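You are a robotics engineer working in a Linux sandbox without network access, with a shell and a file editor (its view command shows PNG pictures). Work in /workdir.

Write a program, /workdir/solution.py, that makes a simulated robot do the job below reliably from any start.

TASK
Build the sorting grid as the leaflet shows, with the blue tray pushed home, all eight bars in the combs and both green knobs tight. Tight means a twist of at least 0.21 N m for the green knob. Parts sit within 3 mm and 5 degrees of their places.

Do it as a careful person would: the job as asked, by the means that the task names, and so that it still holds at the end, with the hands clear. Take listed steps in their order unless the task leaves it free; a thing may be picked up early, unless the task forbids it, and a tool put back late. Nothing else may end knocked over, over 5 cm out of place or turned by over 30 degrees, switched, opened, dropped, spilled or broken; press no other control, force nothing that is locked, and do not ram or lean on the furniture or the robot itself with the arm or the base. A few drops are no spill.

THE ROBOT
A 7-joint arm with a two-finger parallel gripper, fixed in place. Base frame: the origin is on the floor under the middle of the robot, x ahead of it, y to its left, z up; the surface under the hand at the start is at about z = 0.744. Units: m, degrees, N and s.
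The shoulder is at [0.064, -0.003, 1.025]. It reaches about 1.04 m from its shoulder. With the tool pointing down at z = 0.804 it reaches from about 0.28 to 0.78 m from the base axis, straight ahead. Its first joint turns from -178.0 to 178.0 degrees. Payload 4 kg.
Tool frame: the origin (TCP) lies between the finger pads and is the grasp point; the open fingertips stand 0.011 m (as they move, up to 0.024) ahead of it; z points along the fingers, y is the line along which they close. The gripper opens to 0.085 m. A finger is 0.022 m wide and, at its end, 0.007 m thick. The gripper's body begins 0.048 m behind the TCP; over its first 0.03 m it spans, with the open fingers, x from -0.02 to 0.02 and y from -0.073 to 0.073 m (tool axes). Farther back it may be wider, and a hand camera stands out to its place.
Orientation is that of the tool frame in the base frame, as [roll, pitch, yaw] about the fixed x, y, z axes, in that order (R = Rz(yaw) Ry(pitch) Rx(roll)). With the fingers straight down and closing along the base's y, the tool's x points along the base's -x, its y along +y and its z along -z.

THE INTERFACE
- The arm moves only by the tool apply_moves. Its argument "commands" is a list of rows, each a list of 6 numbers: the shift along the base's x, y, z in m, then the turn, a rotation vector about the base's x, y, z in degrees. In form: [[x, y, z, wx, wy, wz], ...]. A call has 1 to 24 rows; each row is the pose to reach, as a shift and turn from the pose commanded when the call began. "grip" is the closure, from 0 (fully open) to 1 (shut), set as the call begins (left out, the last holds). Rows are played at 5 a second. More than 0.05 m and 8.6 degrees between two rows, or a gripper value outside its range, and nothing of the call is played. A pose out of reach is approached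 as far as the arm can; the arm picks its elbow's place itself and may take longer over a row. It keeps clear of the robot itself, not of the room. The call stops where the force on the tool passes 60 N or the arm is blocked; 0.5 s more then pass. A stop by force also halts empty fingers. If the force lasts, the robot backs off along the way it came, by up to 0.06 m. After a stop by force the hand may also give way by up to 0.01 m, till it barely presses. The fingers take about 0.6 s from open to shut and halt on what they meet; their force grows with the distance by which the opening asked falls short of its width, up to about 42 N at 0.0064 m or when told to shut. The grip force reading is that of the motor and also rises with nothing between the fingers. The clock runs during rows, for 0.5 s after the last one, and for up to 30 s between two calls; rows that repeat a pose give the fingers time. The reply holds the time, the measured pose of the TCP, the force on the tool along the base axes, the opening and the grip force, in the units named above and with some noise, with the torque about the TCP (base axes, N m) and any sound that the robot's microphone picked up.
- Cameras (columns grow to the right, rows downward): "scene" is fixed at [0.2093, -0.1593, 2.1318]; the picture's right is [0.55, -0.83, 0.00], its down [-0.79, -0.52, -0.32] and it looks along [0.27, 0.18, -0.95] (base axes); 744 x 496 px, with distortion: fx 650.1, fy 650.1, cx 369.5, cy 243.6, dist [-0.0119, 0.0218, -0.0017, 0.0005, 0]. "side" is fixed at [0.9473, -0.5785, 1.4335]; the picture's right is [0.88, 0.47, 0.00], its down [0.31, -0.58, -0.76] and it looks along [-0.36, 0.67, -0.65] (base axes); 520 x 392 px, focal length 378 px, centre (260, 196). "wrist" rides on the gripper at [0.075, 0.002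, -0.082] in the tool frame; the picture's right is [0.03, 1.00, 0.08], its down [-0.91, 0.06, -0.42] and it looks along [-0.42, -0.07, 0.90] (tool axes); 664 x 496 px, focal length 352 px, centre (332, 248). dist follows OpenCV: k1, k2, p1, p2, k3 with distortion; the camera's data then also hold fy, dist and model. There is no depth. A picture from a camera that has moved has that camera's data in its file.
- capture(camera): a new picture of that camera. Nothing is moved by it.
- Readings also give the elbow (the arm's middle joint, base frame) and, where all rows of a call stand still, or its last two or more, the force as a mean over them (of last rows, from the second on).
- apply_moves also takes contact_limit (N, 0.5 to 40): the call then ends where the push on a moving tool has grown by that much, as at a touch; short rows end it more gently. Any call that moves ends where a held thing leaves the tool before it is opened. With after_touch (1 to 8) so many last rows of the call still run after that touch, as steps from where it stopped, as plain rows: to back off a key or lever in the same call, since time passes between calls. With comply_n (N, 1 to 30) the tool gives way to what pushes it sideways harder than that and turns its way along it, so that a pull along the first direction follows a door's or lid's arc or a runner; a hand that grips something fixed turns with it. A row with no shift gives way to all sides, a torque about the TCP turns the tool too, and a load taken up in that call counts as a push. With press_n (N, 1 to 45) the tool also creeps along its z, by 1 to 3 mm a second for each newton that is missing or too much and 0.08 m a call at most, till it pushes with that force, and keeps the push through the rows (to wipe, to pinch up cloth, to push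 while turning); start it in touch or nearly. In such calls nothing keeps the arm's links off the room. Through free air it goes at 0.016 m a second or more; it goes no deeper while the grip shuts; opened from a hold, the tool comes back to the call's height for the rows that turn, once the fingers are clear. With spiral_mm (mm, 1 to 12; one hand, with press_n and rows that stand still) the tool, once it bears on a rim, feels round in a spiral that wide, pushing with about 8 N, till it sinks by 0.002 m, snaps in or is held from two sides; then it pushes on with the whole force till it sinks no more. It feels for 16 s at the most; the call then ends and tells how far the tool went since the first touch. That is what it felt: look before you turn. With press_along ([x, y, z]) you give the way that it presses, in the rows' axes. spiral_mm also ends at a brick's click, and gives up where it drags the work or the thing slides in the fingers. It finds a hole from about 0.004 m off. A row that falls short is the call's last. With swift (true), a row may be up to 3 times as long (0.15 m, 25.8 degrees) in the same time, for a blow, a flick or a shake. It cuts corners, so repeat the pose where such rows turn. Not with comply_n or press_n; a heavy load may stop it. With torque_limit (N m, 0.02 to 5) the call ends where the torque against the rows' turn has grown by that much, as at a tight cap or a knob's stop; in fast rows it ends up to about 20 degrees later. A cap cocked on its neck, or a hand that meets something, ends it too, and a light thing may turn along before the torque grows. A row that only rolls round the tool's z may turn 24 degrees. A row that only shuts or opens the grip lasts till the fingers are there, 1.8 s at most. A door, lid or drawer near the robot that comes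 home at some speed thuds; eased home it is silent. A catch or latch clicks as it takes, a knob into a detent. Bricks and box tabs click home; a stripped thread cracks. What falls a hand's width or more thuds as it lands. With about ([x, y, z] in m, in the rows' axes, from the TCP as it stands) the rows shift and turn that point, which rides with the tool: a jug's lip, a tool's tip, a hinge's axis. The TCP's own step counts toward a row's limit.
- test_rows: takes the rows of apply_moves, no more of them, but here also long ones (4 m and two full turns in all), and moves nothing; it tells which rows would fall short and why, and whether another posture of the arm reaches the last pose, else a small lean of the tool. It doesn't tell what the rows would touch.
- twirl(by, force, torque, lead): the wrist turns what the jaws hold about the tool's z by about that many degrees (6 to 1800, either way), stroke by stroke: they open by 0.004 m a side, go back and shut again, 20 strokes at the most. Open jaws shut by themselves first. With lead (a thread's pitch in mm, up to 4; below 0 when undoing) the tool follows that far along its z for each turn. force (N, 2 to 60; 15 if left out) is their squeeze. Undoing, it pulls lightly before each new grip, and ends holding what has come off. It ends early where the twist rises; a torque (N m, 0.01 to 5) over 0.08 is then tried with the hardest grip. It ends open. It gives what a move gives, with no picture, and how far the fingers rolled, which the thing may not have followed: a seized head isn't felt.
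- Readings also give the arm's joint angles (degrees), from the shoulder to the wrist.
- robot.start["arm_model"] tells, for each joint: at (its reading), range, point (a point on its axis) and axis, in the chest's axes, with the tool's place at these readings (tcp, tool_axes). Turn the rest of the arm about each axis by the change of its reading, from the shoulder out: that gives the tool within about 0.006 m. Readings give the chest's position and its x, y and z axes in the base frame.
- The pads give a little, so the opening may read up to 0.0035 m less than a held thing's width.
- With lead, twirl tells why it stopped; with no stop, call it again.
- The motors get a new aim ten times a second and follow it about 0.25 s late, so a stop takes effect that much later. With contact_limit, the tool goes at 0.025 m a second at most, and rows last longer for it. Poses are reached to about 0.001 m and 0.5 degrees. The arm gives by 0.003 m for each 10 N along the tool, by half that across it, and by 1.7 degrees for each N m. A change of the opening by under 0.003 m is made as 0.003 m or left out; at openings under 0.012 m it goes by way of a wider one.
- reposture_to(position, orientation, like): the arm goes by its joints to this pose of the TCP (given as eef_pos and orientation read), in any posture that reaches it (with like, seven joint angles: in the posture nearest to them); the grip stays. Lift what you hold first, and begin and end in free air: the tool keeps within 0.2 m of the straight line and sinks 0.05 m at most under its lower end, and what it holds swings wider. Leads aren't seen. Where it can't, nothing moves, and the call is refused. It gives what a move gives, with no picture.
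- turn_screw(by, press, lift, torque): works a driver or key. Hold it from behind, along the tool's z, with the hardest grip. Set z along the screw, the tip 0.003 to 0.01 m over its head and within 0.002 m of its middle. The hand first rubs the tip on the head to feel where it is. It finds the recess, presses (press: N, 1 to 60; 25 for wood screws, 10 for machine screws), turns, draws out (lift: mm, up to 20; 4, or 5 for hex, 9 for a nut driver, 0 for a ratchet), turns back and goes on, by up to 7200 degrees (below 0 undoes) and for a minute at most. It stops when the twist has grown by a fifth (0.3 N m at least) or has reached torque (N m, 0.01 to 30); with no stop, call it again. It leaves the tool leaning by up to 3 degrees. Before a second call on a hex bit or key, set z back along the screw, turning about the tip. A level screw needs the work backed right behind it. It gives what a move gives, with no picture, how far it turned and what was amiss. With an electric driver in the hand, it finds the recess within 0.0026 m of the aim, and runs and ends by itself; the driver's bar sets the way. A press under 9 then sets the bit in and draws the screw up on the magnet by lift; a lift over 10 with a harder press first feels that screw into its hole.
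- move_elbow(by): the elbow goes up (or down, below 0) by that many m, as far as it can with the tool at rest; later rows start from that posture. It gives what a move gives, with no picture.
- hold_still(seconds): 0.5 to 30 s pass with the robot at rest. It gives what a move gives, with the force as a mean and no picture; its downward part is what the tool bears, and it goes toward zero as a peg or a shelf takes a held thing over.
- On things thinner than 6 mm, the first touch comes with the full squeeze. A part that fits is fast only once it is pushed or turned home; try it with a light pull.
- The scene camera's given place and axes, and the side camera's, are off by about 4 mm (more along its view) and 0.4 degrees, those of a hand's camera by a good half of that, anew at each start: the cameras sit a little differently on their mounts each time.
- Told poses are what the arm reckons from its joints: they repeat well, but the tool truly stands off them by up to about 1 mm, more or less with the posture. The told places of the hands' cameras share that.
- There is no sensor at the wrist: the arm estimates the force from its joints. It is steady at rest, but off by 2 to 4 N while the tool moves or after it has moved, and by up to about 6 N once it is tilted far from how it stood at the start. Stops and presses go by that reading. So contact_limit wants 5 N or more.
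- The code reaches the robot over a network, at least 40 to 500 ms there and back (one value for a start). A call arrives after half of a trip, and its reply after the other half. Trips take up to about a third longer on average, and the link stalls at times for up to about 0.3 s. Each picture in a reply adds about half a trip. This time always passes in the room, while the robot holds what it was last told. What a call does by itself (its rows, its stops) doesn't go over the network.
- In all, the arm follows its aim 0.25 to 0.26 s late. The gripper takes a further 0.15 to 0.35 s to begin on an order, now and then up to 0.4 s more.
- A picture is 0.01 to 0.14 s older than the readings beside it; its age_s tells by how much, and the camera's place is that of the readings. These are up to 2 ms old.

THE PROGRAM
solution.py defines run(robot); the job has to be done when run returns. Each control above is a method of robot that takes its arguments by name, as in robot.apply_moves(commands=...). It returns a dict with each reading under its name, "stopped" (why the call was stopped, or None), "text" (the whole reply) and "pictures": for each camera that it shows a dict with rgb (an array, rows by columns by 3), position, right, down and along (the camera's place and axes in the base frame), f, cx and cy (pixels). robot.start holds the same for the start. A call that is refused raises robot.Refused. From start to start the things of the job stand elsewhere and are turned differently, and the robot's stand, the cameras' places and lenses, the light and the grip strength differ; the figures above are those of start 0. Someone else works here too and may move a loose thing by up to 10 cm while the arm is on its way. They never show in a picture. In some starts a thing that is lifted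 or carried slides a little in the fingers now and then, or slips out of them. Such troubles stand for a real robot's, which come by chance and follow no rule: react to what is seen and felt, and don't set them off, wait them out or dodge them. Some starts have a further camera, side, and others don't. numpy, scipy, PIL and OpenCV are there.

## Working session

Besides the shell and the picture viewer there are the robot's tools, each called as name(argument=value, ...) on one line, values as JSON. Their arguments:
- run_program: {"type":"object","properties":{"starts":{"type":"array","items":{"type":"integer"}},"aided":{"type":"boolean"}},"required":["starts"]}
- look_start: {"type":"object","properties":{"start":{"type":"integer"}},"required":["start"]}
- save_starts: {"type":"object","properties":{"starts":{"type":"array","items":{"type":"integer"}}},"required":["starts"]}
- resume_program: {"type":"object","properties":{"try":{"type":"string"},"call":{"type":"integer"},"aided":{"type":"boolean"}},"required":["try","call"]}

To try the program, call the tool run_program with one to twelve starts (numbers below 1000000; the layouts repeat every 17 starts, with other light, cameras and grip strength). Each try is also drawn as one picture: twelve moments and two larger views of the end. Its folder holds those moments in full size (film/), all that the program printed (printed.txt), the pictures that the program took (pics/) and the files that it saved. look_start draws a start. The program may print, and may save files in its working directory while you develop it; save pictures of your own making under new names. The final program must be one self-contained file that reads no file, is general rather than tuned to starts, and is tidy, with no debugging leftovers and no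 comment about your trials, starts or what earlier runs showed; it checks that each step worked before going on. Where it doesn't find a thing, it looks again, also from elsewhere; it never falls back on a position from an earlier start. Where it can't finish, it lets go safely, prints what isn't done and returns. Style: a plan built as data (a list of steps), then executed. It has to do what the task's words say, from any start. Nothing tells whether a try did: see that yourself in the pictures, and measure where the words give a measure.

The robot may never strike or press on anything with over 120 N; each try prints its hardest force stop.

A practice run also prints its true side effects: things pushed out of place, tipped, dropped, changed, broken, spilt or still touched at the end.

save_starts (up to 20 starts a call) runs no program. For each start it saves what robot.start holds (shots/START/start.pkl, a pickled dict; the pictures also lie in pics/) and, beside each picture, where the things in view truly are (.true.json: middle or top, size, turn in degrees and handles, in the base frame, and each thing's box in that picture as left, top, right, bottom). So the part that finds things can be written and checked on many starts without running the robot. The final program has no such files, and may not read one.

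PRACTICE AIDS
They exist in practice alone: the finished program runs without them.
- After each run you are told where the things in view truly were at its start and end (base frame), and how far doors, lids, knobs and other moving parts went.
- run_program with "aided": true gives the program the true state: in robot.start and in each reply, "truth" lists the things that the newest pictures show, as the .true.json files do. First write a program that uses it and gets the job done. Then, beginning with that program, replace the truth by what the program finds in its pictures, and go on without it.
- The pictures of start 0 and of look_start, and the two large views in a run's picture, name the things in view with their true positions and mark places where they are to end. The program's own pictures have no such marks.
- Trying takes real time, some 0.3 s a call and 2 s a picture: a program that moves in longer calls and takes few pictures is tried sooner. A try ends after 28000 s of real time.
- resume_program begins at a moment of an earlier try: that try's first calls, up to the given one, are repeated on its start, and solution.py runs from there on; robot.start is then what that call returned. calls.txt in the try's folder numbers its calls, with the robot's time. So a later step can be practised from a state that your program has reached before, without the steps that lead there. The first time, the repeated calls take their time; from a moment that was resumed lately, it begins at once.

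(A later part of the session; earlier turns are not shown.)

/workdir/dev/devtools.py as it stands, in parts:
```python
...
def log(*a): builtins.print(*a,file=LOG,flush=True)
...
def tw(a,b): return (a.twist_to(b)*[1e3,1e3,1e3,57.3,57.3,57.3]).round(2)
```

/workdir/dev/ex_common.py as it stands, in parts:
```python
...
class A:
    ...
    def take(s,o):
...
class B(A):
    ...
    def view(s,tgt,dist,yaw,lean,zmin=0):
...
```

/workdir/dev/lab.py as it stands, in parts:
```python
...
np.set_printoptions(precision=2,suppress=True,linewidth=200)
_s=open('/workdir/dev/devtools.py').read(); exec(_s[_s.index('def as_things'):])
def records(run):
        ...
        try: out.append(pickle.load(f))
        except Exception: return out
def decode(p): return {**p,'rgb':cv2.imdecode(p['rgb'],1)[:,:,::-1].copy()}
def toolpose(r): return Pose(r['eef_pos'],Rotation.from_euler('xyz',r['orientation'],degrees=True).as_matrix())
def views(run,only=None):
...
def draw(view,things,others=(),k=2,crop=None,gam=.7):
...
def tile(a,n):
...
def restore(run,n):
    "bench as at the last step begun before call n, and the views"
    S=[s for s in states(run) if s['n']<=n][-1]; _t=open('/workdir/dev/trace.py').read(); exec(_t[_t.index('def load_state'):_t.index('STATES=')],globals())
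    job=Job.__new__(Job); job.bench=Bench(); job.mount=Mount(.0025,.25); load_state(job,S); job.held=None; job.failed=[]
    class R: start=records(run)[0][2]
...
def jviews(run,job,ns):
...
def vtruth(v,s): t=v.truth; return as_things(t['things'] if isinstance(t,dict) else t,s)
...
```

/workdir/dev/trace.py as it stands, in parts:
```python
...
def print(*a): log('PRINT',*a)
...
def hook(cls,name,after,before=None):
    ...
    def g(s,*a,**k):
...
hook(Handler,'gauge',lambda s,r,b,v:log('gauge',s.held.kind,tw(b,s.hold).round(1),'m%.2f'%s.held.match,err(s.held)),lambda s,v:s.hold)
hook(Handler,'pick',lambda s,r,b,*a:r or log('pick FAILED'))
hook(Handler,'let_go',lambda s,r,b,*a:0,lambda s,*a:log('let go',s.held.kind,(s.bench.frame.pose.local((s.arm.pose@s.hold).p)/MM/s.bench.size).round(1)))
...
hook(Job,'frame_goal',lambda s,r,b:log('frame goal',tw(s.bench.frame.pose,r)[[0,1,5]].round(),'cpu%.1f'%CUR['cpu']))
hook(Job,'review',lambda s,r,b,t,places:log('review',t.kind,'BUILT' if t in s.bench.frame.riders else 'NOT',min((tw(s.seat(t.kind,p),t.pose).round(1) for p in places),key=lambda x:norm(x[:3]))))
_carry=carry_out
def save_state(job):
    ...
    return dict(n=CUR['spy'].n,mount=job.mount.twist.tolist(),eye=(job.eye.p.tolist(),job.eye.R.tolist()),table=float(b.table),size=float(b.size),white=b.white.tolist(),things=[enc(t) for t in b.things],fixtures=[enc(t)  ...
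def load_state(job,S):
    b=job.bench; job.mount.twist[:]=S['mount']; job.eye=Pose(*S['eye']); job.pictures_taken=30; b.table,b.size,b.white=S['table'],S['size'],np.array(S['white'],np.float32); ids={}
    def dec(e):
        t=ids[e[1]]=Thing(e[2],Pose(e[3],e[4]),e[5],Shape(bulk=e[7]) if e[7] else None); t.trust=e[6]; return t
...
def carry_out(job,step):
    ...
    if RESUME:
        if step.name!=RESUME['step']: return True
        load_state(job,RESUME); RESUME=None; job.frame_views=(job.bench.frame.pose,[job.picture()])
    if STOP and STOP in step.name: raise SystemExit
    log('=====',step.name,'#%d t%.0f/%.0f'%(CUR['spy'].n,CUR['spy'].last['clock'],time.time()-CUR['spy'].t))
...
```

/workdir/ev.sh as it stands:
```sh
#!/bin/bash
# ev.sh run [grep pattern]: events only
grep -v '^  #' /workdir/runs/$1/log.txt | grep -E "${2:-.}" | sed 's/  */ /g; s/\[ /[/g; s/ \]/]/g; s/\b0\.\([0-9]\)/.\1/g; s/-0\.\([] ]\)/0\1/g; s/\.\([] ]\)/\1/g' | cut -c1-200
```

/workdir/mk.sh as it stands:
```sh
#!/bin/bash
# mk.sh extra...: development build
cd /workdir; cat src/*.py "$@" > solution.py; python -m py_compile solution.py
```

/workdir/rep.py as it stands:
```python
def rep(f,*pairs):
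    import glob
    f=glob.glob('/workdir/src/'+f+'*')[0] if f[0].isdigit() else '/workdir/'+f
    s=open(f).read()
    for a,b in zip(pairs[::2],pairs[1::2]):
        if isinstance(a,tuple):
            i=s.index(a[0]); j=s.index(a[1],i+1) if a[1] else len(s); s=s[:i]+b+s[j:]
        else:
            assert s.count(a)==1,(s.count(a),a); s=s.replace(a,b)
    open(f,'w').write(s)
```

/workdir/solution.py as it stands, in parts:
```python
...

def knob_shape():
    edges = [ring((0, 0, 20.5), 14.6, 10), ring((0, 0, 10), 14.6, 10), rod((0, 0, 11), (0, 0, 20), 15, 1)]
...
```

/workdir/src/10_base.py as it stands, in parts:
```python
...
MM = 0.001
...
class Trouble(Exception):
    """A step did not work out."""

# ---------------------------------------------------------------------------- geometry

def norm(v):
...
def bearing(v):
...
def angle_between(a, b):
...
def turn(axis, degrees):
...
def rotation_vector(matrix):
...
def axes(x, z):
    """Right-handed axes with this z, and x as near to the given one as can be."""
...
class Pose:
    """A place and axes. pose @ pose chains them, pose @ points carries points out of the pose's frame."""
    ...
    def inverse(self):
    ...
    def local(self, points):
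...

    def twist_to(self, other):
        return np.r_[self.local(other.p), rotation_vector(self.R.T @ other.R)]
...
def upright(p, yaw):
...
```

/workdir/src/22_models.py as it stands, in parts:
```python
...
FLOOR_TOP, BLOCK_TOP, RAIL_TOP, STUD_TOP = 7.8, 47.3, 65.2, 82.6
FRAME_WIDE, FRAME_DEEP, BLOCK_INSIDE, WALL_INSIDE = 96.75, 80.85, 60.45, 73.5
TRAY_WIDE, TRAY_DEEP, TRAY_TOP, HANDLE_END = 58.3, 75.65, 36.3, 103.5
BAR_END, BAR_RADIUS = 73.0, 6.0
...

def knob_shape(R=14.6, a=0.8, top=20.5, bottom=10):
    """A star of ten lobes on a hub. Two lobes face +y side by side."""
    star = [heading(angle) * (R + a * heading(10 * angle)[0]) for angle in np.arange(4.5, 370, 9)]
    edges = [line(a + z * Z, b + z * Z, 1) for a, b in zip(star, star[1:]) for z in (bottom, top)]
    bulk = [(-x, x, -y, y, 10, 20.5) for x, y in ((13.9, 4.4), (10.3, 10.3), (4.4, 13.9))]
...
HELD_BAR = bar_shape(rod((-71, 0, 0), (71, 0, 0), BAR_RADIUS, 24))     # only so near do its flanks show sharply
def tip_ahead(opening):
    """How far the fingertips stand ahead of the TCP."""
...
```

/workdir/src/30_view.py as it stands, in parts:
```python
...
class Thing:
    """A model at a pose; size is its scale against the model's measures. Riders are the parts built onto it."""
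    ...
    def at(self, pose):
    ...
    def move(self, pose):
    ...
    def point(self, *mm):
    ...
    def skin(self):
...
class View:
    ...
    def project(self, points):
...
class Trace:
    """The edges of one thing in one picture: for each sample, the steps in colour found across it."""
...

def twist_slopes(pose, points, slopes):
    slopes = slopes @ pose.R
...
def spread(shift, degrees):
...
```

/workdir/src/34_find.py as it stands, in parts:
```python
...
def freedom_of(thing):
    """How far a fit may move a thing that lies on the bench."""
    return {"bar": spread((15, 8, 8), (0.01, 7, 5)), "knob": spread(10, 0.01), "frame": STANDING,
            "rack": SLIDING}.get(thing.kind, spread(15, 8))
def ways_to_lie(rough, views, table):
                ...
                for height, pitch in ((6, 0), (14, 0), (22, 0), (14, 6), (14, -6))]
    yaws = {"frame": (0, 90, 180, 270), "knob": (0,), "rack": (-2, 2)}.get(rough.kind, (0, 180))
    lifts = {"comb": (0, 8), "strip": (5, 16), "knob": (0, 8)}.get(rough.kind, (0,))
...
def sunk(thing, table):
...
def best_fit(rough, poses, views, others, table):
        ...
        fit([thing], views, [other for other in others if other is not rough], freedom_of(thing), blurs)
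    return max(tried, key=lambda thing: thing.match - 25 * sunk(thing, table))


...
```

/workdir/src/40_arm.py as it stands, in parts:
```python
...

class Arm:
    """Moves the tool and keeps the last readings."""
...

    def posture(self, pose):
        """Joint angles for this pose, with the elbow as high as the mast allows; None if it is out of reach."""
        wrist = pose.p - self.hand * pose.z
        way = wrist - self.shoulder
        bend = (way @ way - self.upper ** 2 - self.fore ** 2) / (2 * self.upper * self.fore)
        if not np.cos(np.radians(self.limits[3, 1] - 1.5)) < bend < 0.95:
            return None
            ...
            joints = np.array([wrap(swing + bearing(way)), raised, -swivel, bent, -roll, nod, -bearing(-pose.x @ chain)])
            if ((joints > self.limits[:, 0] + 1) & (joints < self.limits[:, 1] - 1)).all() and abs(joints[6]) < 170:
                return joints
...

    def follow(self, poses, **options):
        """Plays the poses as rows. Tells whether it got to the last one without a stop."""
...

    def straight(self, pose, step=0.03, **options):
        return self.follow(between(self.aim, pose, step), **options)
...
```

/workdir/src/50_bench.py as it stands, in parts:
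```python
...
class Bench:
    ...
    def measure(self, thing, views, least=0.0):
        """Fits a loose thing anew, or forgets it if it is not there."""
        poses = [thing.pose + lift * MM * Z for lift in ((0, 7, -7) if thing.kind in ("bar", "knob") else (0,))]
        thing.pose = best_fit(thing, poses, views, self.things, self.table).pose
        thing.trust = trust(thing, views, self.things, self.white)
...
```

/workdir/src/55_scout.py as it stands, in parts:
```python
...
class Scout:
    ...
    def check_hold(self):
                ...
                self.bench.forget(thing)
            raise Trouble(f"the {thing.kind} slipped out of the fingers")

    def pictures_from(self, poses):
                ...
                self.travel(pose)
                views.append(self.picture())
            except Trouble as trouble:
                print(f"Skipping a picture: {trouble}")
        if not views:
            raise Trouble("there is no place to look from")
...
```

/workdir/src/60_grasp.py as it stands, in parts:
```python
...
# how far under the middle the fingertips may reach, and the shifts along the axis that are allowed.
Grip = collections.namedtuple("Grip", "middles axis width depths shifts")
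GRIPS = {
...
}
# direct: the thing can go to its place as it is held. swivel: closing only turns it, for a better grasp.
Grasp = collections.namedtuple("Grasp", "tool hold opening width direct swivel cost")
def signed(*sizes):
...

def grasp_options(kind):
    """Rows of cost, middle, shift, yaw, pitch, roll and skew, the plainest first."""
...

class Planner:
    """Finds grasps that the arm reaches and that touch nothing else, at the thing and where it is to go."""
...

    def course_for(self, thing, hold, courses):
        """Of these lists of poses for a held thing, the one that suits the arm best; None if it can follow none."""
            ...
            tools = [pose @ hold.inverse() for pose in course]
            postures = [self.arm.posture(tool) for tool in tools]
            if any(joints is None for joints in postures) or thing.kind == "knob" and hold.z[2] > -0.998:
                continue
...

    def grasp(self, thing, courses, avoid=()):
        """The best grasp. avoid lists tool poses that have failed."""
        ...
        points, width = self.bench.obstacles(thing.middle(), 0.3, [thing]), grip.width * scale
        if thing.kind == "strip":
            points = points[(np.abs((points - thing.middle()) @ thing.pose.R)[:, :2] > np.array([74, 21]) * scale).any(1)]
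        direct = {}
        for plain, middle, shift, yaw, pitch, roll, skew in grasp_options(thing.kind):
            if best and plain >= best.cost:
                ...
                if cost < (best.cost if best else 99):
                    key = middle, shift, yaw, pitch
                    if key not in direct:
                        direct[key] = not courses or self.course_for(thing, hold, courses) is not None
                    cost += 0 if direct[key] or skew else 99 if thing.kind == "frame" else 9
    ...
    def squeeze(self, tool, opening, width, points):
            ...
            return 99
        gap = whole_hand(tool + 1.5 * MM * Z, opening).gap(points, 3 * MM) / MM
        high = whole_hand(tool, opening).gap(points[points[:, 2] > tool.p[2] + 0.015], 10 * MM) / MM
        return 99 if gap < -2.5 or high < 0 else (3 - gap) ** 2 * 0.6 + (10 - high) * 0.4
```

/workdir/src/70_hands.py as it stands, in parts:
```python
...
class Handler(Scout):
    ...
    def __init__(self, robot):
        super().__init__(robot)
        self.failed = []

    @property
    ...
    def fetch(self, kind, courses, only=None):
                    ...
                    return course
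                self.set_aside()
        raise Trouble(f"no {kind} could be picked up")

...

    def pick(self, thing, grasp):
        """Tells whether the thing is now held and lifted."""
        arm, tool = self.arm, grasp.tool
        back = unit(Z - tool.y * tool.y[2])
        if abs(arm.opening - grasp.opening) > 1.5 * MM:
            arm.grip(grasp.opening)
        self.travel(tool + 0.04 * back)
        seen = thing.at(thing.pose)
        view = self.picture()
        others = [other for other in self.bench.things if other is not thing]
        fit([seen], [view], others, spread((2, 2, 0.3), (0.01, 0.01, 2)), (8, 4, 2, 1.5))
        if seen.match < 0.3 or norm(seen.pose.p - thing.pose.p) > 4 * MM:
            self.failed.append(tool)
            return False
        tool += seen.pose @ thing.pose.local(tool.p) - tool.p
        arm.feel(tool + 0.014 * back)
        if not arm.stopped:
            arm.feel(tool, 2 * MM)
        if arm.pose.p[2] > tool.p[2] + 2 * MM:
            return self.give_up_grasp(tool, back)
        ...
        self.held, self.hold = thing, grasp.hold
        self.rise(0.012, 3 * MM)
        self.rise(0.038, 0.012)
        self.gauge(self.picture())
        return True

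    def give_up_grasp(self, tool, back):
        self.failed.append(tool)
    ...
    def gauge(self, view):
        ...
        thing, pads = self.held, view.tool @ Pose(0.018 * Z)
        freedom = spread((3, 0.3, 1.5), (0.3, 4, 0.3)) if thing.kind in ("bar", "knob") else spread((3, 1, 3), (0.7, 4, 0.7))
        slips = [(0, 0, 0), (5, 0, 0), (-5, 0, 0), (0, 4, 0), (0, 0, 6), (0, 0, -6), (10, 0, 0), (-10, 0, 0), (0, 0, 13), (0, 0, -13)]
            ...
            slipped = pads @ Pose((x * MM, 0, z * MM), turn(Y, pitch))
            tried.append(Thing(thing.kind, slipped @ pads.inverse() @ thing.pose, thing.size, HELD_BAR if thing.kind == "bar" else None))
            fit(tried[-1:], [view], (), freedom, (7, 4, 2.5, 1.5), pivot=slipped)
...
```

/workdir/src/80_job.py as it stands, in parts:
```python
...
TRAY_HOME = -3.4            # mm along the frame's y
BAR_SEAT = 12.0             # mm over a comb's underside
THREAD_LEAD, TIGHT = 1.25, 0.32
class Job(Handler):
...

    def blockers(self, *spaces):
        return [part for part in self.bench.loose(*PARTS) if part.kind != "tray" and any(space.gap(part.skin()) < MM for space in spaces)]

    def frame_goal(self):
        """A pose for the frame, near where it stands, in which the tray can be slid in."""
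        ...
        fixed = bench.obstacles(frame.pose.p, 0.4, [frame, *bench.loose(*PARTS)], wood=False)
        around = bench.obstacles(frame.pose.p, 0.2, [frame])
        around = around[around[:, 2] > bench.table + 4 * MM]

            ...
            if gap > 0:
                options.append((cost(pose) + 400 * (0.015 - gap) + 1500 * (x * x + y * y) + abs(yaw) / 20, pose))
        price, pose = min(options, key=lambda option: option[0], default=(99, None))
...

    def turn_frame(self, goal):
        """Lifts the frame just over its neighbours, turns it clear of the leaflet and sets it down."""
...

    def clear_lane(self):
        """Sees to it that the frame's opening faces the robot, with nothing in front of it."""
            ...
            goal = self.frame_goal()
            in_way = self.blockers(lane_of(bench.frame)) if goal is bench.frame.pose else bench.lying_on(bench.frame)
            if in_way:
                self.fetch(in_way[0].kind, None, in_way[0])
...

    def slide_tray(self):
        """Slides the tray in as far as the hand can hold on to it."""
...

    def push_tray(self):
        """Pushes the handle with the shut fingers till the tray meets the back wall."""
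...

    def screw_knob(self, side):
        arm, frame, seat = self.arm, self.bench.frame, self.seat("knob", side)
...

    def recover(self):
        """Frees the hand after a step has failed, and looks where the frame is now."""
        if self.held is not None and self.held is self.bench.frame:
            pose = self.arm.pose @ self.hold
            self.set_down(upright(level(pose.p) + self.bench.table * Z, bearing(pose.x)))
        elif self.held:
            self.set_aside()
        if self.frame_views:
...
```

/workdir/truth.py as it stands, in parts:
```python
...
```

View /workdir/v/a.png

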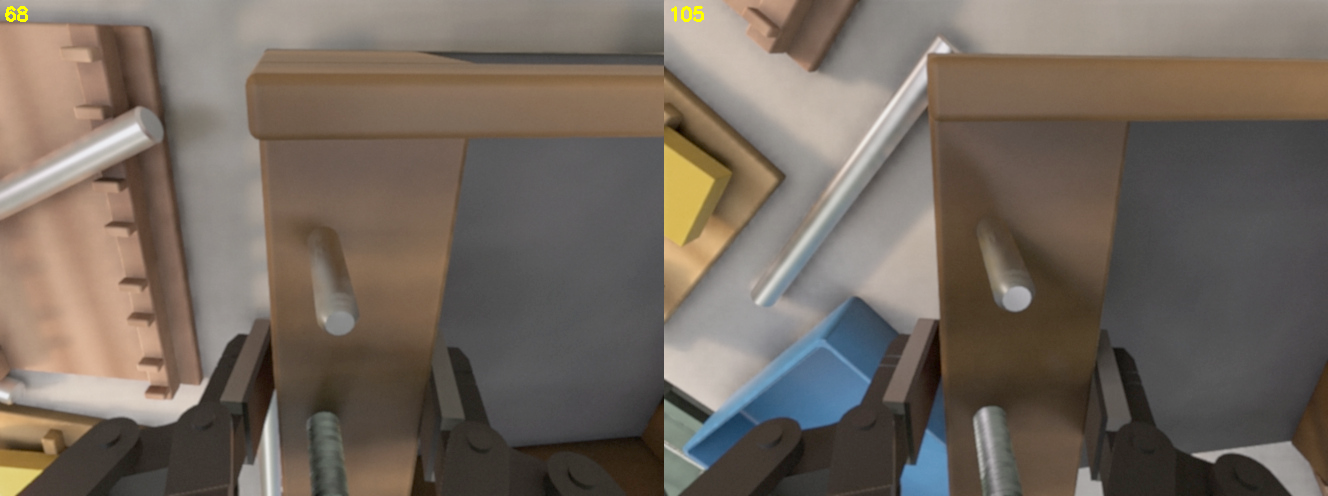

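```bash
cd /workdir && python - <<'E'
from rep import rep
rep('10','''# ---------------------------------------------------------------------------- geometry
''','''class Dropped(Trouble):
    """What the hand held is gone."""


# ---------------------------------------------------------------------------- geometry
''','''    def twist_to(self''','''    def turned(self, axis, degrees, about):
        """Turned about an axis through a point, both in its own axes."""
        return self @ Pose(about, turn(axis, degrees)) @ Pose(-np.asarray(about))

    def twist_to(self''')
rep('22','def knob_shape(R=14.6, a=0.8, top=20.5, bottom=10):','def knob_shape():','(R + a * heading','(15.3 + 0.88 * heading','for z in (bottom, top)]','for z in (9.7, 20.2)]')
rep('30','''def twist_slopes(''','''def shape_as_seen(thing, view):
    """The thing's shape, with those of its edges that this picture shows clearly put just where it shows them."""
    trace, shape = Trace(thing, view, (), 12), copy.copy(thing.shape)
    off = trace.steps - (view.project(trace.where) * trace.normal).sum(1)[:, None]
    weight = trace.strength * np.exp(-0.5 * (off / 7) ** 2)
    slopes = trace.slopes()
    points = trace.where + slopes * np.take_along_axis(off, weight.argmax(1)[:, None], 1) / norm(slopes)[:, None] ** 2
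    shape.edges = np.column_stack([thing.pose.local(points) / thing.size, trace.edges[:, 3:6], np.zeros(len(points))])[weight.max(1) > 0.2]
    return shape


def twist_slopes(''')
rep('34','"knob": spread(10, 0.01)','"knob": spread(10, (0.01, 0.01, 10))','"knob": (0,), "rack"','"knob": (0, 12, 24), "rack"',
'''    return max(tried, key=lambda thing: thing.match - 25 * sunk(thing, table))
''','''    best = max(tried, key=lambda thing: thing.match - 25 * sunk(thing, table))
    if best.kind == "bar":
        a, b = (np.maximum(best.point(x, 0, 0), (-9, -9, table + (BAR_RADIUS - 0.5) * MM * best.size)) for x in (-BAR_END, BAR_END))
        best.pose = Pose((a + b) / 2, axes(b - a, np.cross(b - a, np.cross(Z, b - a))))
    return best
''')
rep('50','''        poses = [thing.pose + lift * MM * Z for lift in ((0, 7, -7) if thing.kind in ("bar", "knob") else (0,))]
''','''        lifts, yaws = (0, 7, -7) if thing.kind in ("bar", "knob") else (0,), (0, 12, 24) if thing.kind == "knob" else (0,)
        poses = [thing.pose @ upright(0 * Z, yaw) + lift * MM * Z for lift in lifts for yaw in yaws]
''')
rep('40','''    def posture(self, pose):
        """Joint angles for this pose, with the elbow as high as the mast allows; None if it is out of reach."""
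''','''    def posture(self, pose, spare=1):
        """Joint angles for this pose, with the elbow as high as the mast allows and so many degrees to spare; else None."""
''','self.limits[3, 1] - 1.5))','self.limits[3, 1] - 0.5 - spare))',
'''            if ((joints > self.limits[:, 0] + 1) & (joints < self.limits[:, 1] - 1)).all() and abs(joints[6]) < 170:''',
'''            if ((joints > self.limits[:, 0] + spare) & (joints < self.limits[:, 1] - spare)).all() and abs(joints[6]) < 174 - 4 * spare:''',
('    def follow(self','    def straight'),'''    def follow(self, poses, laden=False, **options):
        """Plays the poses as rows. Tells whether it got to the last one without a stop. A laden arm may lag."""
        for first in range(0, len(poses), 24):
            part = poses[first:first + 24]
            rows = [[*(pose.p - self.aim.p), *np.degrees(rotation_vector(pose.R @ self.aim.R.T))] for pose in part]
            self.call("apply_moves", part[-1], commands=np.round(rows, 6).tolist(), **options)
            if self.stopped or norm(self.pose.p - part[-1].p) > (0.025 if laden else 0.006):
                return False
            if laden:
                self.aim = part[-1]
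        return True

''','''class Arm:''','''def through(stops, step=0.04, degrees=7.5):
    return [pose for a, b in zip(stops, stops[1:]) for pose in between(a, b, step, degrees)]


class Arm:''')
rep('55','raise Trouble(f"the {thing.kind} slipped','raise Dropped(f"the {thing.kind} slipped','''                views.append(self.picture())
            except Trouble''','''                views.append(self.picture())
            except Dropped:
                raise
            except Trouble''')
rep('60',('Grip = collections','# direct:'),'''Grip = collections.namedtuple("Grip", "middle axis width depths shifts")
GRIPS = {
    "frame": Grip((78.6, 4, 32), Y, 36.3, (18, 12), (0,)),
    "tray": Grip((0, -92, 22), Y, 15.5, (12, 3), (0,)),
    "comb": Grip((0, 7.6, 10), X, 37, (8, 1), (0, 17, -17, 34, -34, 50, -50)),
    "strip": Grip((0, 7.5, 6), X, 37, (4, 2), (0, 17, -17, 34, -34, 50, -50)),
    "knob": Grip((0, 0, 15), X, 30.5, (7, 2), (0,)),
    "bar": Grip((0, 0, 0), X, 11.7, (4.3, 3.3, 2.4), (0, 10, -10, 20, -20, 32, -32, 45, -45, 60, -60)),
}
''',('def grasp_options','class Planner'),'''@functools.lru_cache(None)
def grasp_options(kind):
    """Rows of cost, shift, yaw, pitch, roll and skew, the plainest first."""
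    yaws = range(0, 360, 36) if kind == "knob" else (0, 180)
    leans = [(roll, 0) for roll in (signed(4, 8, 15) if kind in ("bar", "comb", "strip", "tray") else (0,))]
    leans += [(0, skew) for skew in signed(20, 35, 48)[1:] if kind == "bar"]
    options = itertools.product(GRIPS[kind].shifts, yaws, signed(7, 14, 21, 28, 35, 42), leans)
    return sorted((abs(shift) / 10 + abs(pitch) / 7 + abs(roll) / 3 + (skew and 9 + abs(skew) / 10), shift, yaw, pitch, roll, skew)
                  for shift, yaw, pitch, (roll, skew) in options)


''','def course_for(self, thing, hold, courses):','def course_for(self, thing, hold, courses, spare=1):',
'postures = [self.arm.posture(tool) for tool in tools]','postures = [self.arm.posture(tool, spare) for tool in tools]',
' or thing.kind == "knob" and hold.z[2] > -0.998','',
('    def grasp(self','        if thing.kind == "strip"'),'''    def grasp(self, thing, courses, avoid=(), side=1):
        """The best grasp. avoid lists tool poses that have failed; side tells which of the frame's blocks to take."""
        grip, scale, best = GRIPS[thing.kind], MM * thing.size, None
        middle = np.array(grip.middle) * (side, 1, 1)
        points, width = self.bench.obstacles(thing.middle(), 0.3, [thing]), grip.width * scale
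''','for plain, middle, shift, yaw','for plain, shift, yaw','key = middle, shift, yaw, pitch','key = shift, yaw, pitch',
'self.course_for(thing, hold, courses) is not None','self.course_for(thing, hold, courses, 3) is not None',
'''        gap = whole_hand(tool + 1.5 * MM * Z, opening).gap(points, 3 * MM) / MM
        high = whole_hand(tool, opening).gap(points[points[:, 2] > tool.p[2] + 0.015], 10 * MM) / MM
        return 99 if gap < -2.5 or high < 0 else''','''        low = points[:, 2] < tool.p[2] + 0.015
        gap = whole_hand(tool + 1.5 * MM * Z, opening).gap(points[low & (norm(points - tool.p) < 0.04 + opening / 2)], 3 * MM) / MM
        high = -1 if gap < -2.5 else whole_hand(tool, opening).gap(points[~low], 10 * MM) / MM
        return 99 if high < 0 else''')
rep('70',('    def pick(self','        arm, tool = self.arm, grasp.tool'),'''    def pick(self, thing, grasp):
        """Tells whether the thing is now held and lifted."""
        arm = self.arm
        if not self.seize(thing, grasp):
            return False
        self.held_shape = shape_as_seen(thing, self.picture()) if thing.kind == "tray" else HELD_BAR if thing.kind == "bar" else None
        start, before = arm.aim, arm.force
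        self.rise(0.012, 3 * MM)
        if before[2] - arm.force[2] > 10:
            arm.straight(start, 3 * MM)
            self.let_go()
            raise Trouble(f"the {thing.kind} is stuck")
        self.rise(0.038, 0.012)
        self.gauge(self.picture())
        return True

    def seize(self, thing, grasp):
        """Tells whether the fingers have shut on the thing."""
''','''        self.rise(0.012, 3 * MM)
        self.rise(0.038, 0.012)
        self.gauge(self.picture())
        return True

    def give''','''        return True

    def give''','''        self.failed = []
''','''        self.failed, self.held_shape = [], None
''','thing.size, HELD_BAR if thing.kind == "bar" else None))','thing.size, self.held_shape))',
'''spread((3, 0.3, 1.5), (0.3, 4, 0.3)) if thing.kind in ("bar", "knob") else spread((3, 1, 3), (0.7, 4, 0.7))''',
'''spread((3, 1, 3), (0.7, 4, 0.7)) if thing.kind in ("comb", "strip") else spread((3, 0.3, 1.5), (0.3, 4, 0.3))''')
rep('80',('        around = bench.obstacles(frame.pose.p, 0.2, [frame])','        around = around['),'''        around = bench.obstacles(frame.pose.p, 0.2, [frame, *bench.loose("bar", "knob")])
''','''options.append((cost(pose) + 400 * (0.015 - gap) + 1500 * (x * x + y * y) + abs(yaw) / 20, pose))''',
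'''crowding = 400 * (0.015 - gap) + 3 * len(self.blockers(frame.at(pose), 4 * MM))
                options.append((cost(pose) + crowding + 1500 * (x * x + y * y) + abs(yaw) / 20, pose))''',
('    def blockers','    def frame_goal'),'''    def blockers(self, space, margin=MM):
        return [part for part in self.bench.loose(*PARTS) if part.kind != "tray" and space.gap(part.skin()) < margin]

''',('    def turn_frame','    def clear_lane'),'''    def swing_course(self, goal, side, angle):
        """The frame's poses as one side block is raised over the neighbours, swung round and put down again."""
        frame = self.bench.frame
        block = np.array(GRIPS["frame"].middle) * (side, 1, 1) * MM * frame.size
        raised = Pose(np.array([side * 34, 0, 87]) * MM * frame.size).turned(Y, -side * 14, block)
        flat = [upright(frame.pose.p + share * (goal.p - frame.pose.p), bearing(frame.pose.x) + share * angle) for share in np.linspace(0, 1, 25)]
        return [frame.pose + 0.048 * Z, *(pose @ raised for pose in flat), goal + 0.048 * Z, goal + 0.01 * Z, goal, goal]

    def turn_frame(self, goal):
        """The frame is too heavy to stay level in the fingers, so its far side is kept low over the frame's own spot."""
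        arm, frame = self.arm, self.bench.frame
        points = self.bench.obstacles(goal.p, 0.3, [frame])
        angle, options = (bearing(goal.x) - bearing(frame.pose.x)) % 360, []
        for side, way in itertools.product((1, -1), (angle, angle - 360)):
            course = self.swing_course(goal, side, way)
            grasp = self.planner.grasp(frame, [course], self.failed, side)
            if grasp:
                sagged = [pose.turned(Y, -side * 12, grasp.hold.inverse().p) for pose in course[1:-4]]
                gap = min(frame.at(pose).gap(points, 0.02) for pose in sagged)
                options.append((grasp.cost - 300 * gap + abs(way) / 90, grasp, course))
        _, grasp, course = min(options, key=lambda option: option[0], default=(0, None, None))
        if grasp is None or not self.seize(frame, grasp):
            raise Trouble("the frame could not be picked up")
        path = through([arm.aim] + [pose @ grasp.hold.inverse() for pose in course], 0.008, 4)
        if not arm.follow(path, laden=True):
            self.check_hold()
            reached = np.argmin([norm(pose.p - arm.pose.p) for pose in path])
            arm.follow(through([arm.aim] + path[reached::-1]), laden=True)
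        self.let_go()

''','''if goal is bench.frame.pose else bench.lying_on(bench.frame)
''','''
            if goal is not bench.frame.pose:
                in_way = bench.lying_on(bench.frame) + self.blockers(bench.frame.at(goal), 4 * MM)
''','lane_of(bench.frame)) \n','lane_of(bench.frame))\n',
('    def slide_tray','    def push_tray'),'''    def find_mouth(self):
        """Feels for the frame's opening with the held tray's nose: a little higher, lower or aside after each stop."""
        gauged, handle = self.hold, np.array(GRIPS["tray"].middle) * MM * self.held.size
        for pitch, yaw in [(pitch, 0) for pitch in signed(0.7, 1.4)] + [(0, 0.8), (0, -0.8), (2.1, 0), (-2.1, 0)]:
            self.hold = gauged.turned(X, pitch, handle).turned(Z, yaw, handle)
            self.arm.straight(self.in_frame(0, -166, TRAY_LIFT) @ self.hold.inverse(), 5 * MM)
            if all(self.bring(self.in_frame(0, y, TRAY_LIFT), TRAY_NOSE, 2.5 * MM, turning=False) for y in (-162, -145)):
                return True
        self.hold = gauged
        self.arm.straight(self.in_frame(0, -166, TRAY_LIFT) @ self.hold.inverse(), 5 * MM)
        return False

    def slide_tray(self):
        """Slides the tray in as far as the hand can hold on to it."""
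        bench, frame = self.bench, self.bench.frame

        def is_in(tray):
            x, y, z = frame.pose.local(tray.pose.p) / MM / frame.size
            return abs(x) < 8 and -135 < y < 5 and z < 14 and angle_between(tray.pose.x, frame.pose.x) < 5

        if not any(map(is_in, bench.loose("tray"))) and self.clear_lane():
            outside = self.in_frame(0, -170, TRAY_LIFT)
            self.fetch("tray", [[outside + 0.03 * Z, outside, self.in_frame(0, -26, TRAY_LIFT)]])
            tray = self.held
            self.approach(frame.pose.inverse() @ outside, (0.03, 0.004))
            if not self.find_mouth():
                self.set_down(self.in_frame(0, -168, 0))
                raise Trouble("the tray did not go into the frame")
            if not all(self.bring(self.in_frame(0, y, TRAY_LIFT), (0, -FRAME_DEEP - y, 0), turning=False) for y in (-120, -80, -26)):
                self.arm.straight(self.arm.aim + -3 * MM * frame.pose.y)
            self.let_go()
            bench.measure(tray, self.look_at_frame(), -2.5)
        return any(map(is_in, bench.loose("tray")))

''','BAR_SEAT = ','''TRAY_LIFT = 9.5             # mm over the table: midway in the play between the frame's floor and its rail
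TRAY_NOSE = (0, TRAY_DEEP, 0)
BAR_SEAT = ''',
('    def screw_knob','    def recover'),'''    def knob_on(self, side):
        """The knob that stands on this side's stud, if any."""
        seat = self.seat("knob", side).p
        return next((knob for knob in self.bench.loose("knob") if norm((knob.pose.p - seat - 3 * MM * Z) * (2, 2, 1)) < 0.009), None)

    def start_knob(self, side):
        """Stands a knob on the stud."""
        frame, seat = self.bench.frame, self.seat("knob", side)
        over, before = frame.point(0, 0, STUD_TOP + 4)[2] - seat.p[2], frame.pose
        course = self.fetch("knob", [[pose + over * Z, pose] for pose in (seat @ upright(0 * Z, yaw) for yaw in range(0, 360, 30))])
        goal = before.inverse() @ course[-1]
        self.approach(goal, (over + 0.002,))
        seat = frame.pose @ goal
        self.bring(seat + over * Z, turning=False)
        self.bring(seat + 3 * MM * Z, step=1.5 * MM, turning=False)
        return self.held

    def screw_knob(self, side):
        """Turns a knob down on the stud till the wrist feels that it is tight."""
        arm = self.arm
        knob, tight = self.knob_on(side) or self.start_knob(side), False
        if self.held and angle_between(arm.pose.z, -Z) < 4:
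            arm.call("twirl", by=360, force=15, torque=TIGHT, lead=THREAD_LEAD)
        self.held = None
        arm.grip(0.046 * knob.size)
        tool = Pose(self.seat("knob", side).p + (tip_ahead(0.03) + 0.008) * Z, axes(self.outwards(knob.pose.p), -Z))
        if norm(tool.p - arm.pose.p) > 0.03:
            self.travel(tool + 0.04 * Z)
        for _ in range(5):
            arm.feel(Pose(tool.p, axes(arm.pose.x, -Z)))
            arm.call("twirl", by=720, force=15, torque=TIGHT, lead=THREAD_LEAD)
            tight = "torque" in (arm.stopped or "")
            if tight:
                break
        arm.straight(arm.aim + 0.04 * Z, 0.01)
        knob.pose = self.seat("knob", side)
        self.review(knob, [side] * tight)
        return ("knob", side) in self.built

''',('        if self.held is not None and self.held is self.bench.frame','            self.set_aside()\n        if self.frame_views'),'''        if self.held:
''')
rep('dev/devtools.py',"            return o\n        return f","            if name=='twirl': log('  # text',o['text'].split('clock')[0][:300].replace('\\n',' '),o['moment'])\n            return o\n        return f")
rep('dev/trace.py',"for p in places),key=lambda x:norm(x[:3]))","for p in places),key=lambda x:norm(x[:3]),default='')","hook(Handler,'pick'","hook(Handler,'seize'","def load_state(job,S):\n","def load_state(job,S):\n    job.held_shape=None\n")
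E
./mk.sh dev/devtools.py dev/trace.py
cat > /tmp/t.py <<'E'
exec(open('/workdir/dev/lab.py').read())
job=restore('015_start4',60); t0=time.time(); g=job.frame_goal(); print(tw(job.bench.frame.pose,g),time.time()-t0)
frame=job.bench.frame; points=job.bench.obstacles(g.p,.3,[frame])
angle=(bearing(g.x)-bearing(frame.pose.x))%360
for side,way in itertools.product((1,-1),(angle,angle-360)):
    c=job.swing_course(g,side,way); gr=job.planner.grasp(frame,[c],[],side)
    if gr:
        sag=[p.turned(Y,-side*12,gr.hold.inverse().p) for p in c[1:-4]]
        print(side,way,gr.cost,min(frame.at(p).gap(points,.02) for p in sag),sunk(frame.at(sag[3]+-.02*Z),job.bench.table),time.time()-t0)
# as-seen gauge
job=restore('016_start5',60); V=jviews('016_start5',job,[74,77,79,81]); tray=job.bench.loose('tray')[0]
tray.pose=[t for t in vtruth(V[0],tray.size) if t.kind=='tray'][0].pose
job.held=tray; job.hold=V[0].tool.inverse()@tray.pose; job.held_shape=shape_as_seen(tray,V[0]); print(len(job.held_shape.edges))
for v in V:
    h=job.hold; tray.move(v.tool@h); job.gauge(v); print(tw(h,job.hold),tray.match)
job=restore('015_start4',60); ns=[int(l.split()[1]) for l in __import__('os').popen("grep -B1 'gauge tray' /workdir/runs/015_start4/log.txt | grep capture")]; V=jviews('015_start4',job,ns); tray=job.bench.loose('tray')[0]
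tray.pose=[t for t in vtruth(V[0],tray.size) if t.kind=='tray'][0].pose
job.held=tray; job.hold=V[0].tool.inverse()@tray.pose; job.held_shape=shape_as_seen(tray,V[0]); print(len(job.held_shape.edges)); out=[]
for v in V:
    h=job.hold; tray.move(v.tool@h); job.gauge(v); print(tw(h,job.hold),tray.match); out.append(draw(v,[Thing('tray',tray.pose,tray.size,job.held_shape)],k=1))
cv2.imwrite('/workdir/v/a.png',tile(out,2))
E
python /tmp/t.py
```

```text
[  0.     0.     0.    -0.01  -0.01 180.01] 1.005995512008667
1 179.9999999996811 0.9134089464770497 0.02 0.0035465326057582125 1.1028499603271484
1 -180.0000000003189 0.08659105352195019 0.019024974999301156 0.0035465326057582125 1.1987276077270508
-1 179.9999999996811 0.8338760597463025 0.019024974999523492 0.0035465326057582125 1.2920598983764648
-1 -180.0000000003189 0.16612394025269744 0.02 0.0035465326057582125 1.383669137954712
53
[ 0.04  0.02 -0.13 -0.12  0.02 -0.01] 0.7367876515856789
[ 0.03 -0.52 -0.12  0.11  0.11  0.01] 0.5357819706708705
[ 0.08 -0.13 -0.56 -0.51  0.09 -0.05] 0.5533008600691257
[ 0.09 -0.1  -0.    0.03  0.01 -0.05] 0.5548319846814475
29
[-0.04 -0.09  0.12  0.02  0.02  0.02] 0.7100243328797328
[-0.02 -0.6  -3.63 -2.05 -0.01  0.02] 0.6640470097770643
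[-0.03 -1.53 -7.46 -4.23 -0.09  0.09] 0.6265537007851251
[-0.14 -0.18 -0.45 -0.34 -0.09  0.06] 0.5786610200811629
```

```bash
cd /workdir && python - <<'E'
from rep import rep
rep('60','if any(joints is None for joints in postures):','if any(joints is None for joints in postures) or thing.kind == "knob" and angle_between(hold.z, -Z) > 4:')
rep('80','if self.held and angle_between(arm.pose.z, -Z) < 4:','if self.held:')
E
./mk.sh dev/devtools.py dev/trace.py
cat > sm.sh <<'E'
#!/bin/bash
# sm.sh prefix: what went amiss in each run
for d in /workdir/runs/$1*; do r=$(basename $d); echo "## $r $(grep '^calib' $d/log.txt | cut -c7-18 | head -1) $(grep -c 'review.*BUILT' $d/log.txt) built"
/workdir/ev.sh $r | awk '/^=====/{h=$0; next} /PRINT|NONE|NOT|FAIL|SET|GONE|\+found|MISSING|CRASH|Error|HOOK|SWIVEL|INDIRECT|^frame \[-?[0-9][0-9]|^frame \[[^ ]* -?[0-9][0-9]|SOUND|MOUTH|STOPPED/{if(h)print h; h=""; print}' | cut -c1-${2:-110} | head -${3:-25}; done
E
chmod +x sm.sh
python - <<'E'
from rep import rep
rep('dev/devtools.py',"            if name=='twirl'","            if any('sound' in a or 'heard' in a for a in o) or 'sound' in o['text']: log('SOUND',s.n,[l for l in o['text'].split('\\n') if 'sound' in l])\n            if o['stopped'] and name!='twirl' and 'force on the tool changed' not in o['stopped']: log('STOPPED',s.n,o['stopped'][:90])\n            if name=='twirl'")
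rep('dev/trace.py',"_carry=carry_out","hook(Job,'find_mouth',lambda s,r,b:(not r or b.gap(s.hold)[1]>.1) and log('MOUTH',r,tw(b,s.hold)[3:]),lambda s:s.hold)\n_carry=carry_out")
E
./mk.sh dev/devtools.py dev/trace.py
```

```text
(no output)
```

run_program(starts=[4,5,6,0], aided=true)

```text
start 4: the program ran to its end; ended at 1467 s after 613 calls; force stops 0; side effects: none; picture: runs/017_start4/film.png
truly, at the start (base frame, m): brown grid frame middle [0.611, 0.267, 0.784], turned 139.0 degrees; blue catch tray middle [0.477, 0.11, 0.76], turned 39.0 degrees; black comb middle [0.268, 0.254, 0.758], turned -134.0 degrees; yellow clamp strip middle [0.328, 0.31, 0.762], turned -131.0 degrees; grid bar middle [0.305, 0.44, 0.747], turned 118.0 degrees; grid bar middle [0.438, 0.265, 0.747], turned -133.0 degrees; grid bar middle [0.458, 0.433, 0.764], turned -17.0 degrees; grid bar middle [0.486, 0.554, 0.747], turned 132.0 degrees; black comb middle [0.572, -0.053, 0.758], turned -134.0 degrees; yellow clamp strip middle [0.659, 0.014, 0.762], turned 13.0 degrees; grid bar middle [0.906, 0.131, 0.747], turned -51.0 degrees; grid bar middle [0.81, -0.087, 0.749], turned -55.0 degrees; grid bar middle [0.79, 0.122, 0.764], turned 118.0 degrees; grid bar middle [0.752, 0.057, 0.763], turned 123.0 degrees; green knob middle [0.231, 0.354, 0.76], turned -136.0 degrees; green knob middle [0.675, -0.139, 0.76], turned 81.0 degrees
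truly, at the end (base frame, m): brown grid frame middle [0.605, 0.267, 0.784], turned -42.0 degrees; blue catch tray middle [0.593, 0.253, 0.768], turned -42.0 degrees; black comb middle [0.543, 0.322, 0.801], turned 138.0 degrees; yellow clamp strip middle [0.543, 0.322, 0.816], turned 138.0 degrees; grid bar middle [0.576, 0.234, 0.804], turned -42.0 degrees; grid bar middle [0.646, 0.315, 0.804], turned 138.0 degrees; grid bar middle [0.635, 0.301, 0.804], turned -42.0 degrees; grid bar middle [0.599, 0.26, 0.804], turned -42.0 degrees; black comb middle [0.667, 0.212, 0.801], turned -42.0 degrees; yellow clamp strip middle [0.667, 0.211, 0.816], turned -42.0 degrees; grid bar middle [0.588, 0.247, 0.804], turned -42.0 degrees; grid bar middle [0.564, 0.22, 0.804], turned -42.0 degrees; grid bar middle [0.623, 0.287, 0.804], turned 138.0 degrees; grid bar middle [0.611, 0.275, 0.804], turned 138.0 degrees; green knob middle [0.673, 0.207, 0.832], turned 12.0 degrees; green knob middle [0.537, 0.327, 0.832], turned -6.0 degrees

start 5: the program ran to its end; ended at 332 s after 163 calls; force stops 0; side effects: none; picture: runs/017_start5/film.png
truly, at the start (base frame, m): brown grid frame middle [0.52, -0.097, 0.79], turned -96.0 degrees; blue catch tray middle [0.337, -0.117, 0.765], turned 3.0 degrees; black comb middle [0.271, 0.183, 0.763], turned -174.0 degrees; yellow clamp strip middle [0.367, 0.151, 0.766], turned 9.0 degrees; grid bar middle [0.474, -0.314, 0.769], turned 95.0 degrees; grid bar middle [0.517, -0.31, 0.769], turned -85.0 degrees; grid bar middle [0.531, 0.252, 0.752], turned 11.0 degrees; grid bar middle [0.633, 0.165, 0.757], turned -169.0 degrees; black comb middle [0.294, -0.307, 0.763], turned -165.0 degrees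; yellow clamp strip middle [0.379, -0.342, 0.766], turned 22.0 degrees; grid bar middle [0.547, -0.446, 0.752], turned 13.0 degrees; grid bar middle [0.503, 0.145, 0.769], turned 91.0 degrees; grid bar middle [0.371, -0.46, 0.759], turned 150.0 degrees; grid bar middle [0.656, -0.263, 0.752], turned 89.0 degrees; green knob middle [0.338, 0.023, 0.757], turned -177.0 degrees; green knob middle [0.301, -0.543, 0.757], turned 81.0 degrees
truly, at the end (base frame, m): brown grid frame middle [0.52, -0.097, 0.79], turned -96.0 degrees; blue catch tray middle [0.502, -0.094, 0.773], turned -96.0 degrees; black comb middle [0.271, 0.183, 0.763], turned -174.0 degrees; yellow clamp strip middle [0.367, 0.151, 0.766], turned 9.0 degrees; grid bar middle [0.474, -0.314, 0.769], turned 95.0 degrees; grid bar middle [0.517, -0.31, 0.769], turned -85.0 degrees; grid bar middle [0.531, 0.252, 0.752], turned 11.0 degrees; grid bar middle [0.633, 0.165, 0.757], turned -169.0 degrees; black comb middle [0.294, -0.307, 0.763], turned -165.0 degrees; yellow clamp strip middle [0.379, -0.342, 0.766], turned 22.0 degrees; grid bar middle [0.547, -0.446, 0.752], turned 13.0 degrees; grid bar middle [0.503, 0.145, 0.769], turned 91.0 degrees; grid bar middle [0.371, -0.46, 0.759], turned 150.0 degrees; grid bar middle [0.656, -0.263, 0.752], turned 89.0 degrees; green knob middle [0.338, 0.023, 0.757], turned -177.0 degrees; green knob middle [0.301, -0.543, 0.757], turned 81.0 degrees

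start 6: the program ran to its end; ended at 1493 s after 650 calls; force stops 0; side effects: none; picture: runs/017_start6/film.png
truly, at the start (base frame, m): brown grid frame middle [0.491, -0.26, 0.785], turned -179.0 degrees; blue catch tray middle [0.298, -0.284, 0.763], turned 1.0 degrees; black comb middle [0.273, -0.091, 0.763], turned 152.0 degrees; yellow clamp strip middle [0.365, -0.098, 0.767], turned 129.0 degrees; grid bar middle [0.449, -0.084, 0.767], turned 87.0 degrees; grid bar middle [0.439, 0.024, 0.757], turned -12.0 degrees; grid bar middle [0.529, -0.089, 0.767], turned 87.0 degrees; grid bar middle [0.607, -0.087, 0.751], turned -90.0 degrees; black comb middle [0.244, -0.482, 0.763], turned 169.0 degrees; yellow clamp strip middle [0.354, -0.493, 0.767], turned 168.0 degrees; grid bar middle [0.453, -0.663, 0.751], turned 92.0 degrees; grid bar middle [0.323, -0.711, 0.754], turned -27.0 degrees; grid bar middle [0.462, -0.532, 0.757], turned 151.0 degrees; grid bar middle [0.602, -0.569, 0.755], turned -4.0 degrees; green knob middle [0.265, -0.005, 0.764], turned -103.0 degrees; green knob middle [0.467, -0.421, 0.756], turned -130.0 degrees
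truly, at the end (base frame, m): brown grid frame middle [0.491, -0.259, 0.785], turned -89.0 degrees; blue catch tray middle [0.474, -0.26, 0.77], turned -89.0 degrees; black comb middle [0.492, -0.334, 0.8], turned -90.0 degrees; yellow clamp strip middle [0.491, -0.334, 0.814], turned -90.0 degrees; grid bar middle [0.532, -0.259, 0.803], turned 91.0 degrees; grid bar middle [0.483, -0.259, 0.803], turned -89.0 degrees; grid bar middle [0.548, -0.259, 0.803], turned 91.0 degrees; grid bar middle [0.516, -0.258, 0.803], turned -89.0 degrees; black comb middle [0.491, -0.183, 0.8], turned 91.0 degrees; yellow clamp strip middle [0.49, -0.183, 0.814], turned 91.0 degrees; grid bar middle [0.467, -0.26, 0.803], turned 91.0 degrees; grid bar middle [0.451, -0.259, 0.803], turned -89.0 degrees; grid bar middle [0.499, -0.26, 0.803], turned 91.0 degrees; grid bar middle [0.434, -0.26, 0.803], turned -89.0 degrees; green knob middle [0.49, -0.176, 0.829], turned 157.0 degrees; green knob middle [0.491, -0.341, 0.829], turned -86.0 degrees

start 0: the program ran to its end; ended at 1244 s after 584 calls; force stops 0; side effects: none; picture: runs/017_start0/film.png
truly, at the start (base frame, m): brown grid frame middle [0.624, 0.186, 0.783], turned -52.0 degrees; blue catch tray middle [0.507, 0.076, 0.761], turned 45.0 degrees; black comb middle [0.299, 0.202, 0.76], turned -147.0 degrees; yellow clamp strip middle [0.356, 0.243, 0.764], turned 11.0 degrees; grid bar middle [0.471, 0.294, 0.754], turned 102.0 degrees; grid bar middle [0.299, 0.397, 0.75], turned 26.0 degrees; grid bar middle [0.386, 0.385, 0.754], turned 40.0 degrees; grid bar middle [0.584, 0.501, 0.75], turned -104.0 degrees; black comb middle [0.643, -0.151, 0.76], turned 41.0 degrees;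 yellow clamp strip middle [0.672, -0.098, 0.764], turned 35.0 degrees; grid bar middle [0.752, 0.105, 0.75], turned 30.0 degrees; grid bar middle [0.774, -0.256, 0.75], turned -143.0 degrees; grid bar middle [0.799, -0.134, 0.75], turned -55.0 degrees; grid bar middle [0.91, 0.041, 0.75], turned 121.0 degrees; green knob middle [0.38, 0.12, 0.754], turned -79.0 degrees; green knob middle [0.543, -0.064, 0.754], turned -128.0 degrees
truly, at the end (base frame, m): brown grid frame middle [0.624, 0.186, 0.783], turned -52.0 degrees; blue catch tray middle [0.612, 0.175, 0.769], turned -52.0 degrees; black comb middle [0.67, 0.128, 0.798], turned -53.0 degrees; yellow clamp strip middle [0.67, 0.127, 0.812], turned -53.0 degrees; grid bar middle [0.656, 0.211, 0.801], turned -52.0 degrees; grid bar middle [0.592, 0.162, 0.801], turned -52.0 degrees; grid bar middle [0.643, 0.203, 0.801], turned -52.0 degrees; grid bar middle [0.63, 0.192, 0.801], turned 128.0 degrees; black comb middle [0.579, 0.246, 0.798], turned 128.0 degrees; yellow clamp strip middle [0.578, 0.245, 0.812], turned 128.0 degrees; grid bar middle [0.669, 0.222, 0.801], turned -52.0 degrees; grid bar middle [0.581, 0.152, 0.801], turned 128.0 degrees; grid bar middle [0.607, 0.171, 0.801], turned -52.0 degrees; grid bar middle [0.619, 0.181, 0.801], turned 128.0 degrees; green knob middle [0.674, 0.122, 0.826], turned -159.0 degrees; green knob middle [0.574, 0.251, 0.826], turned -141.0 degrees
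```

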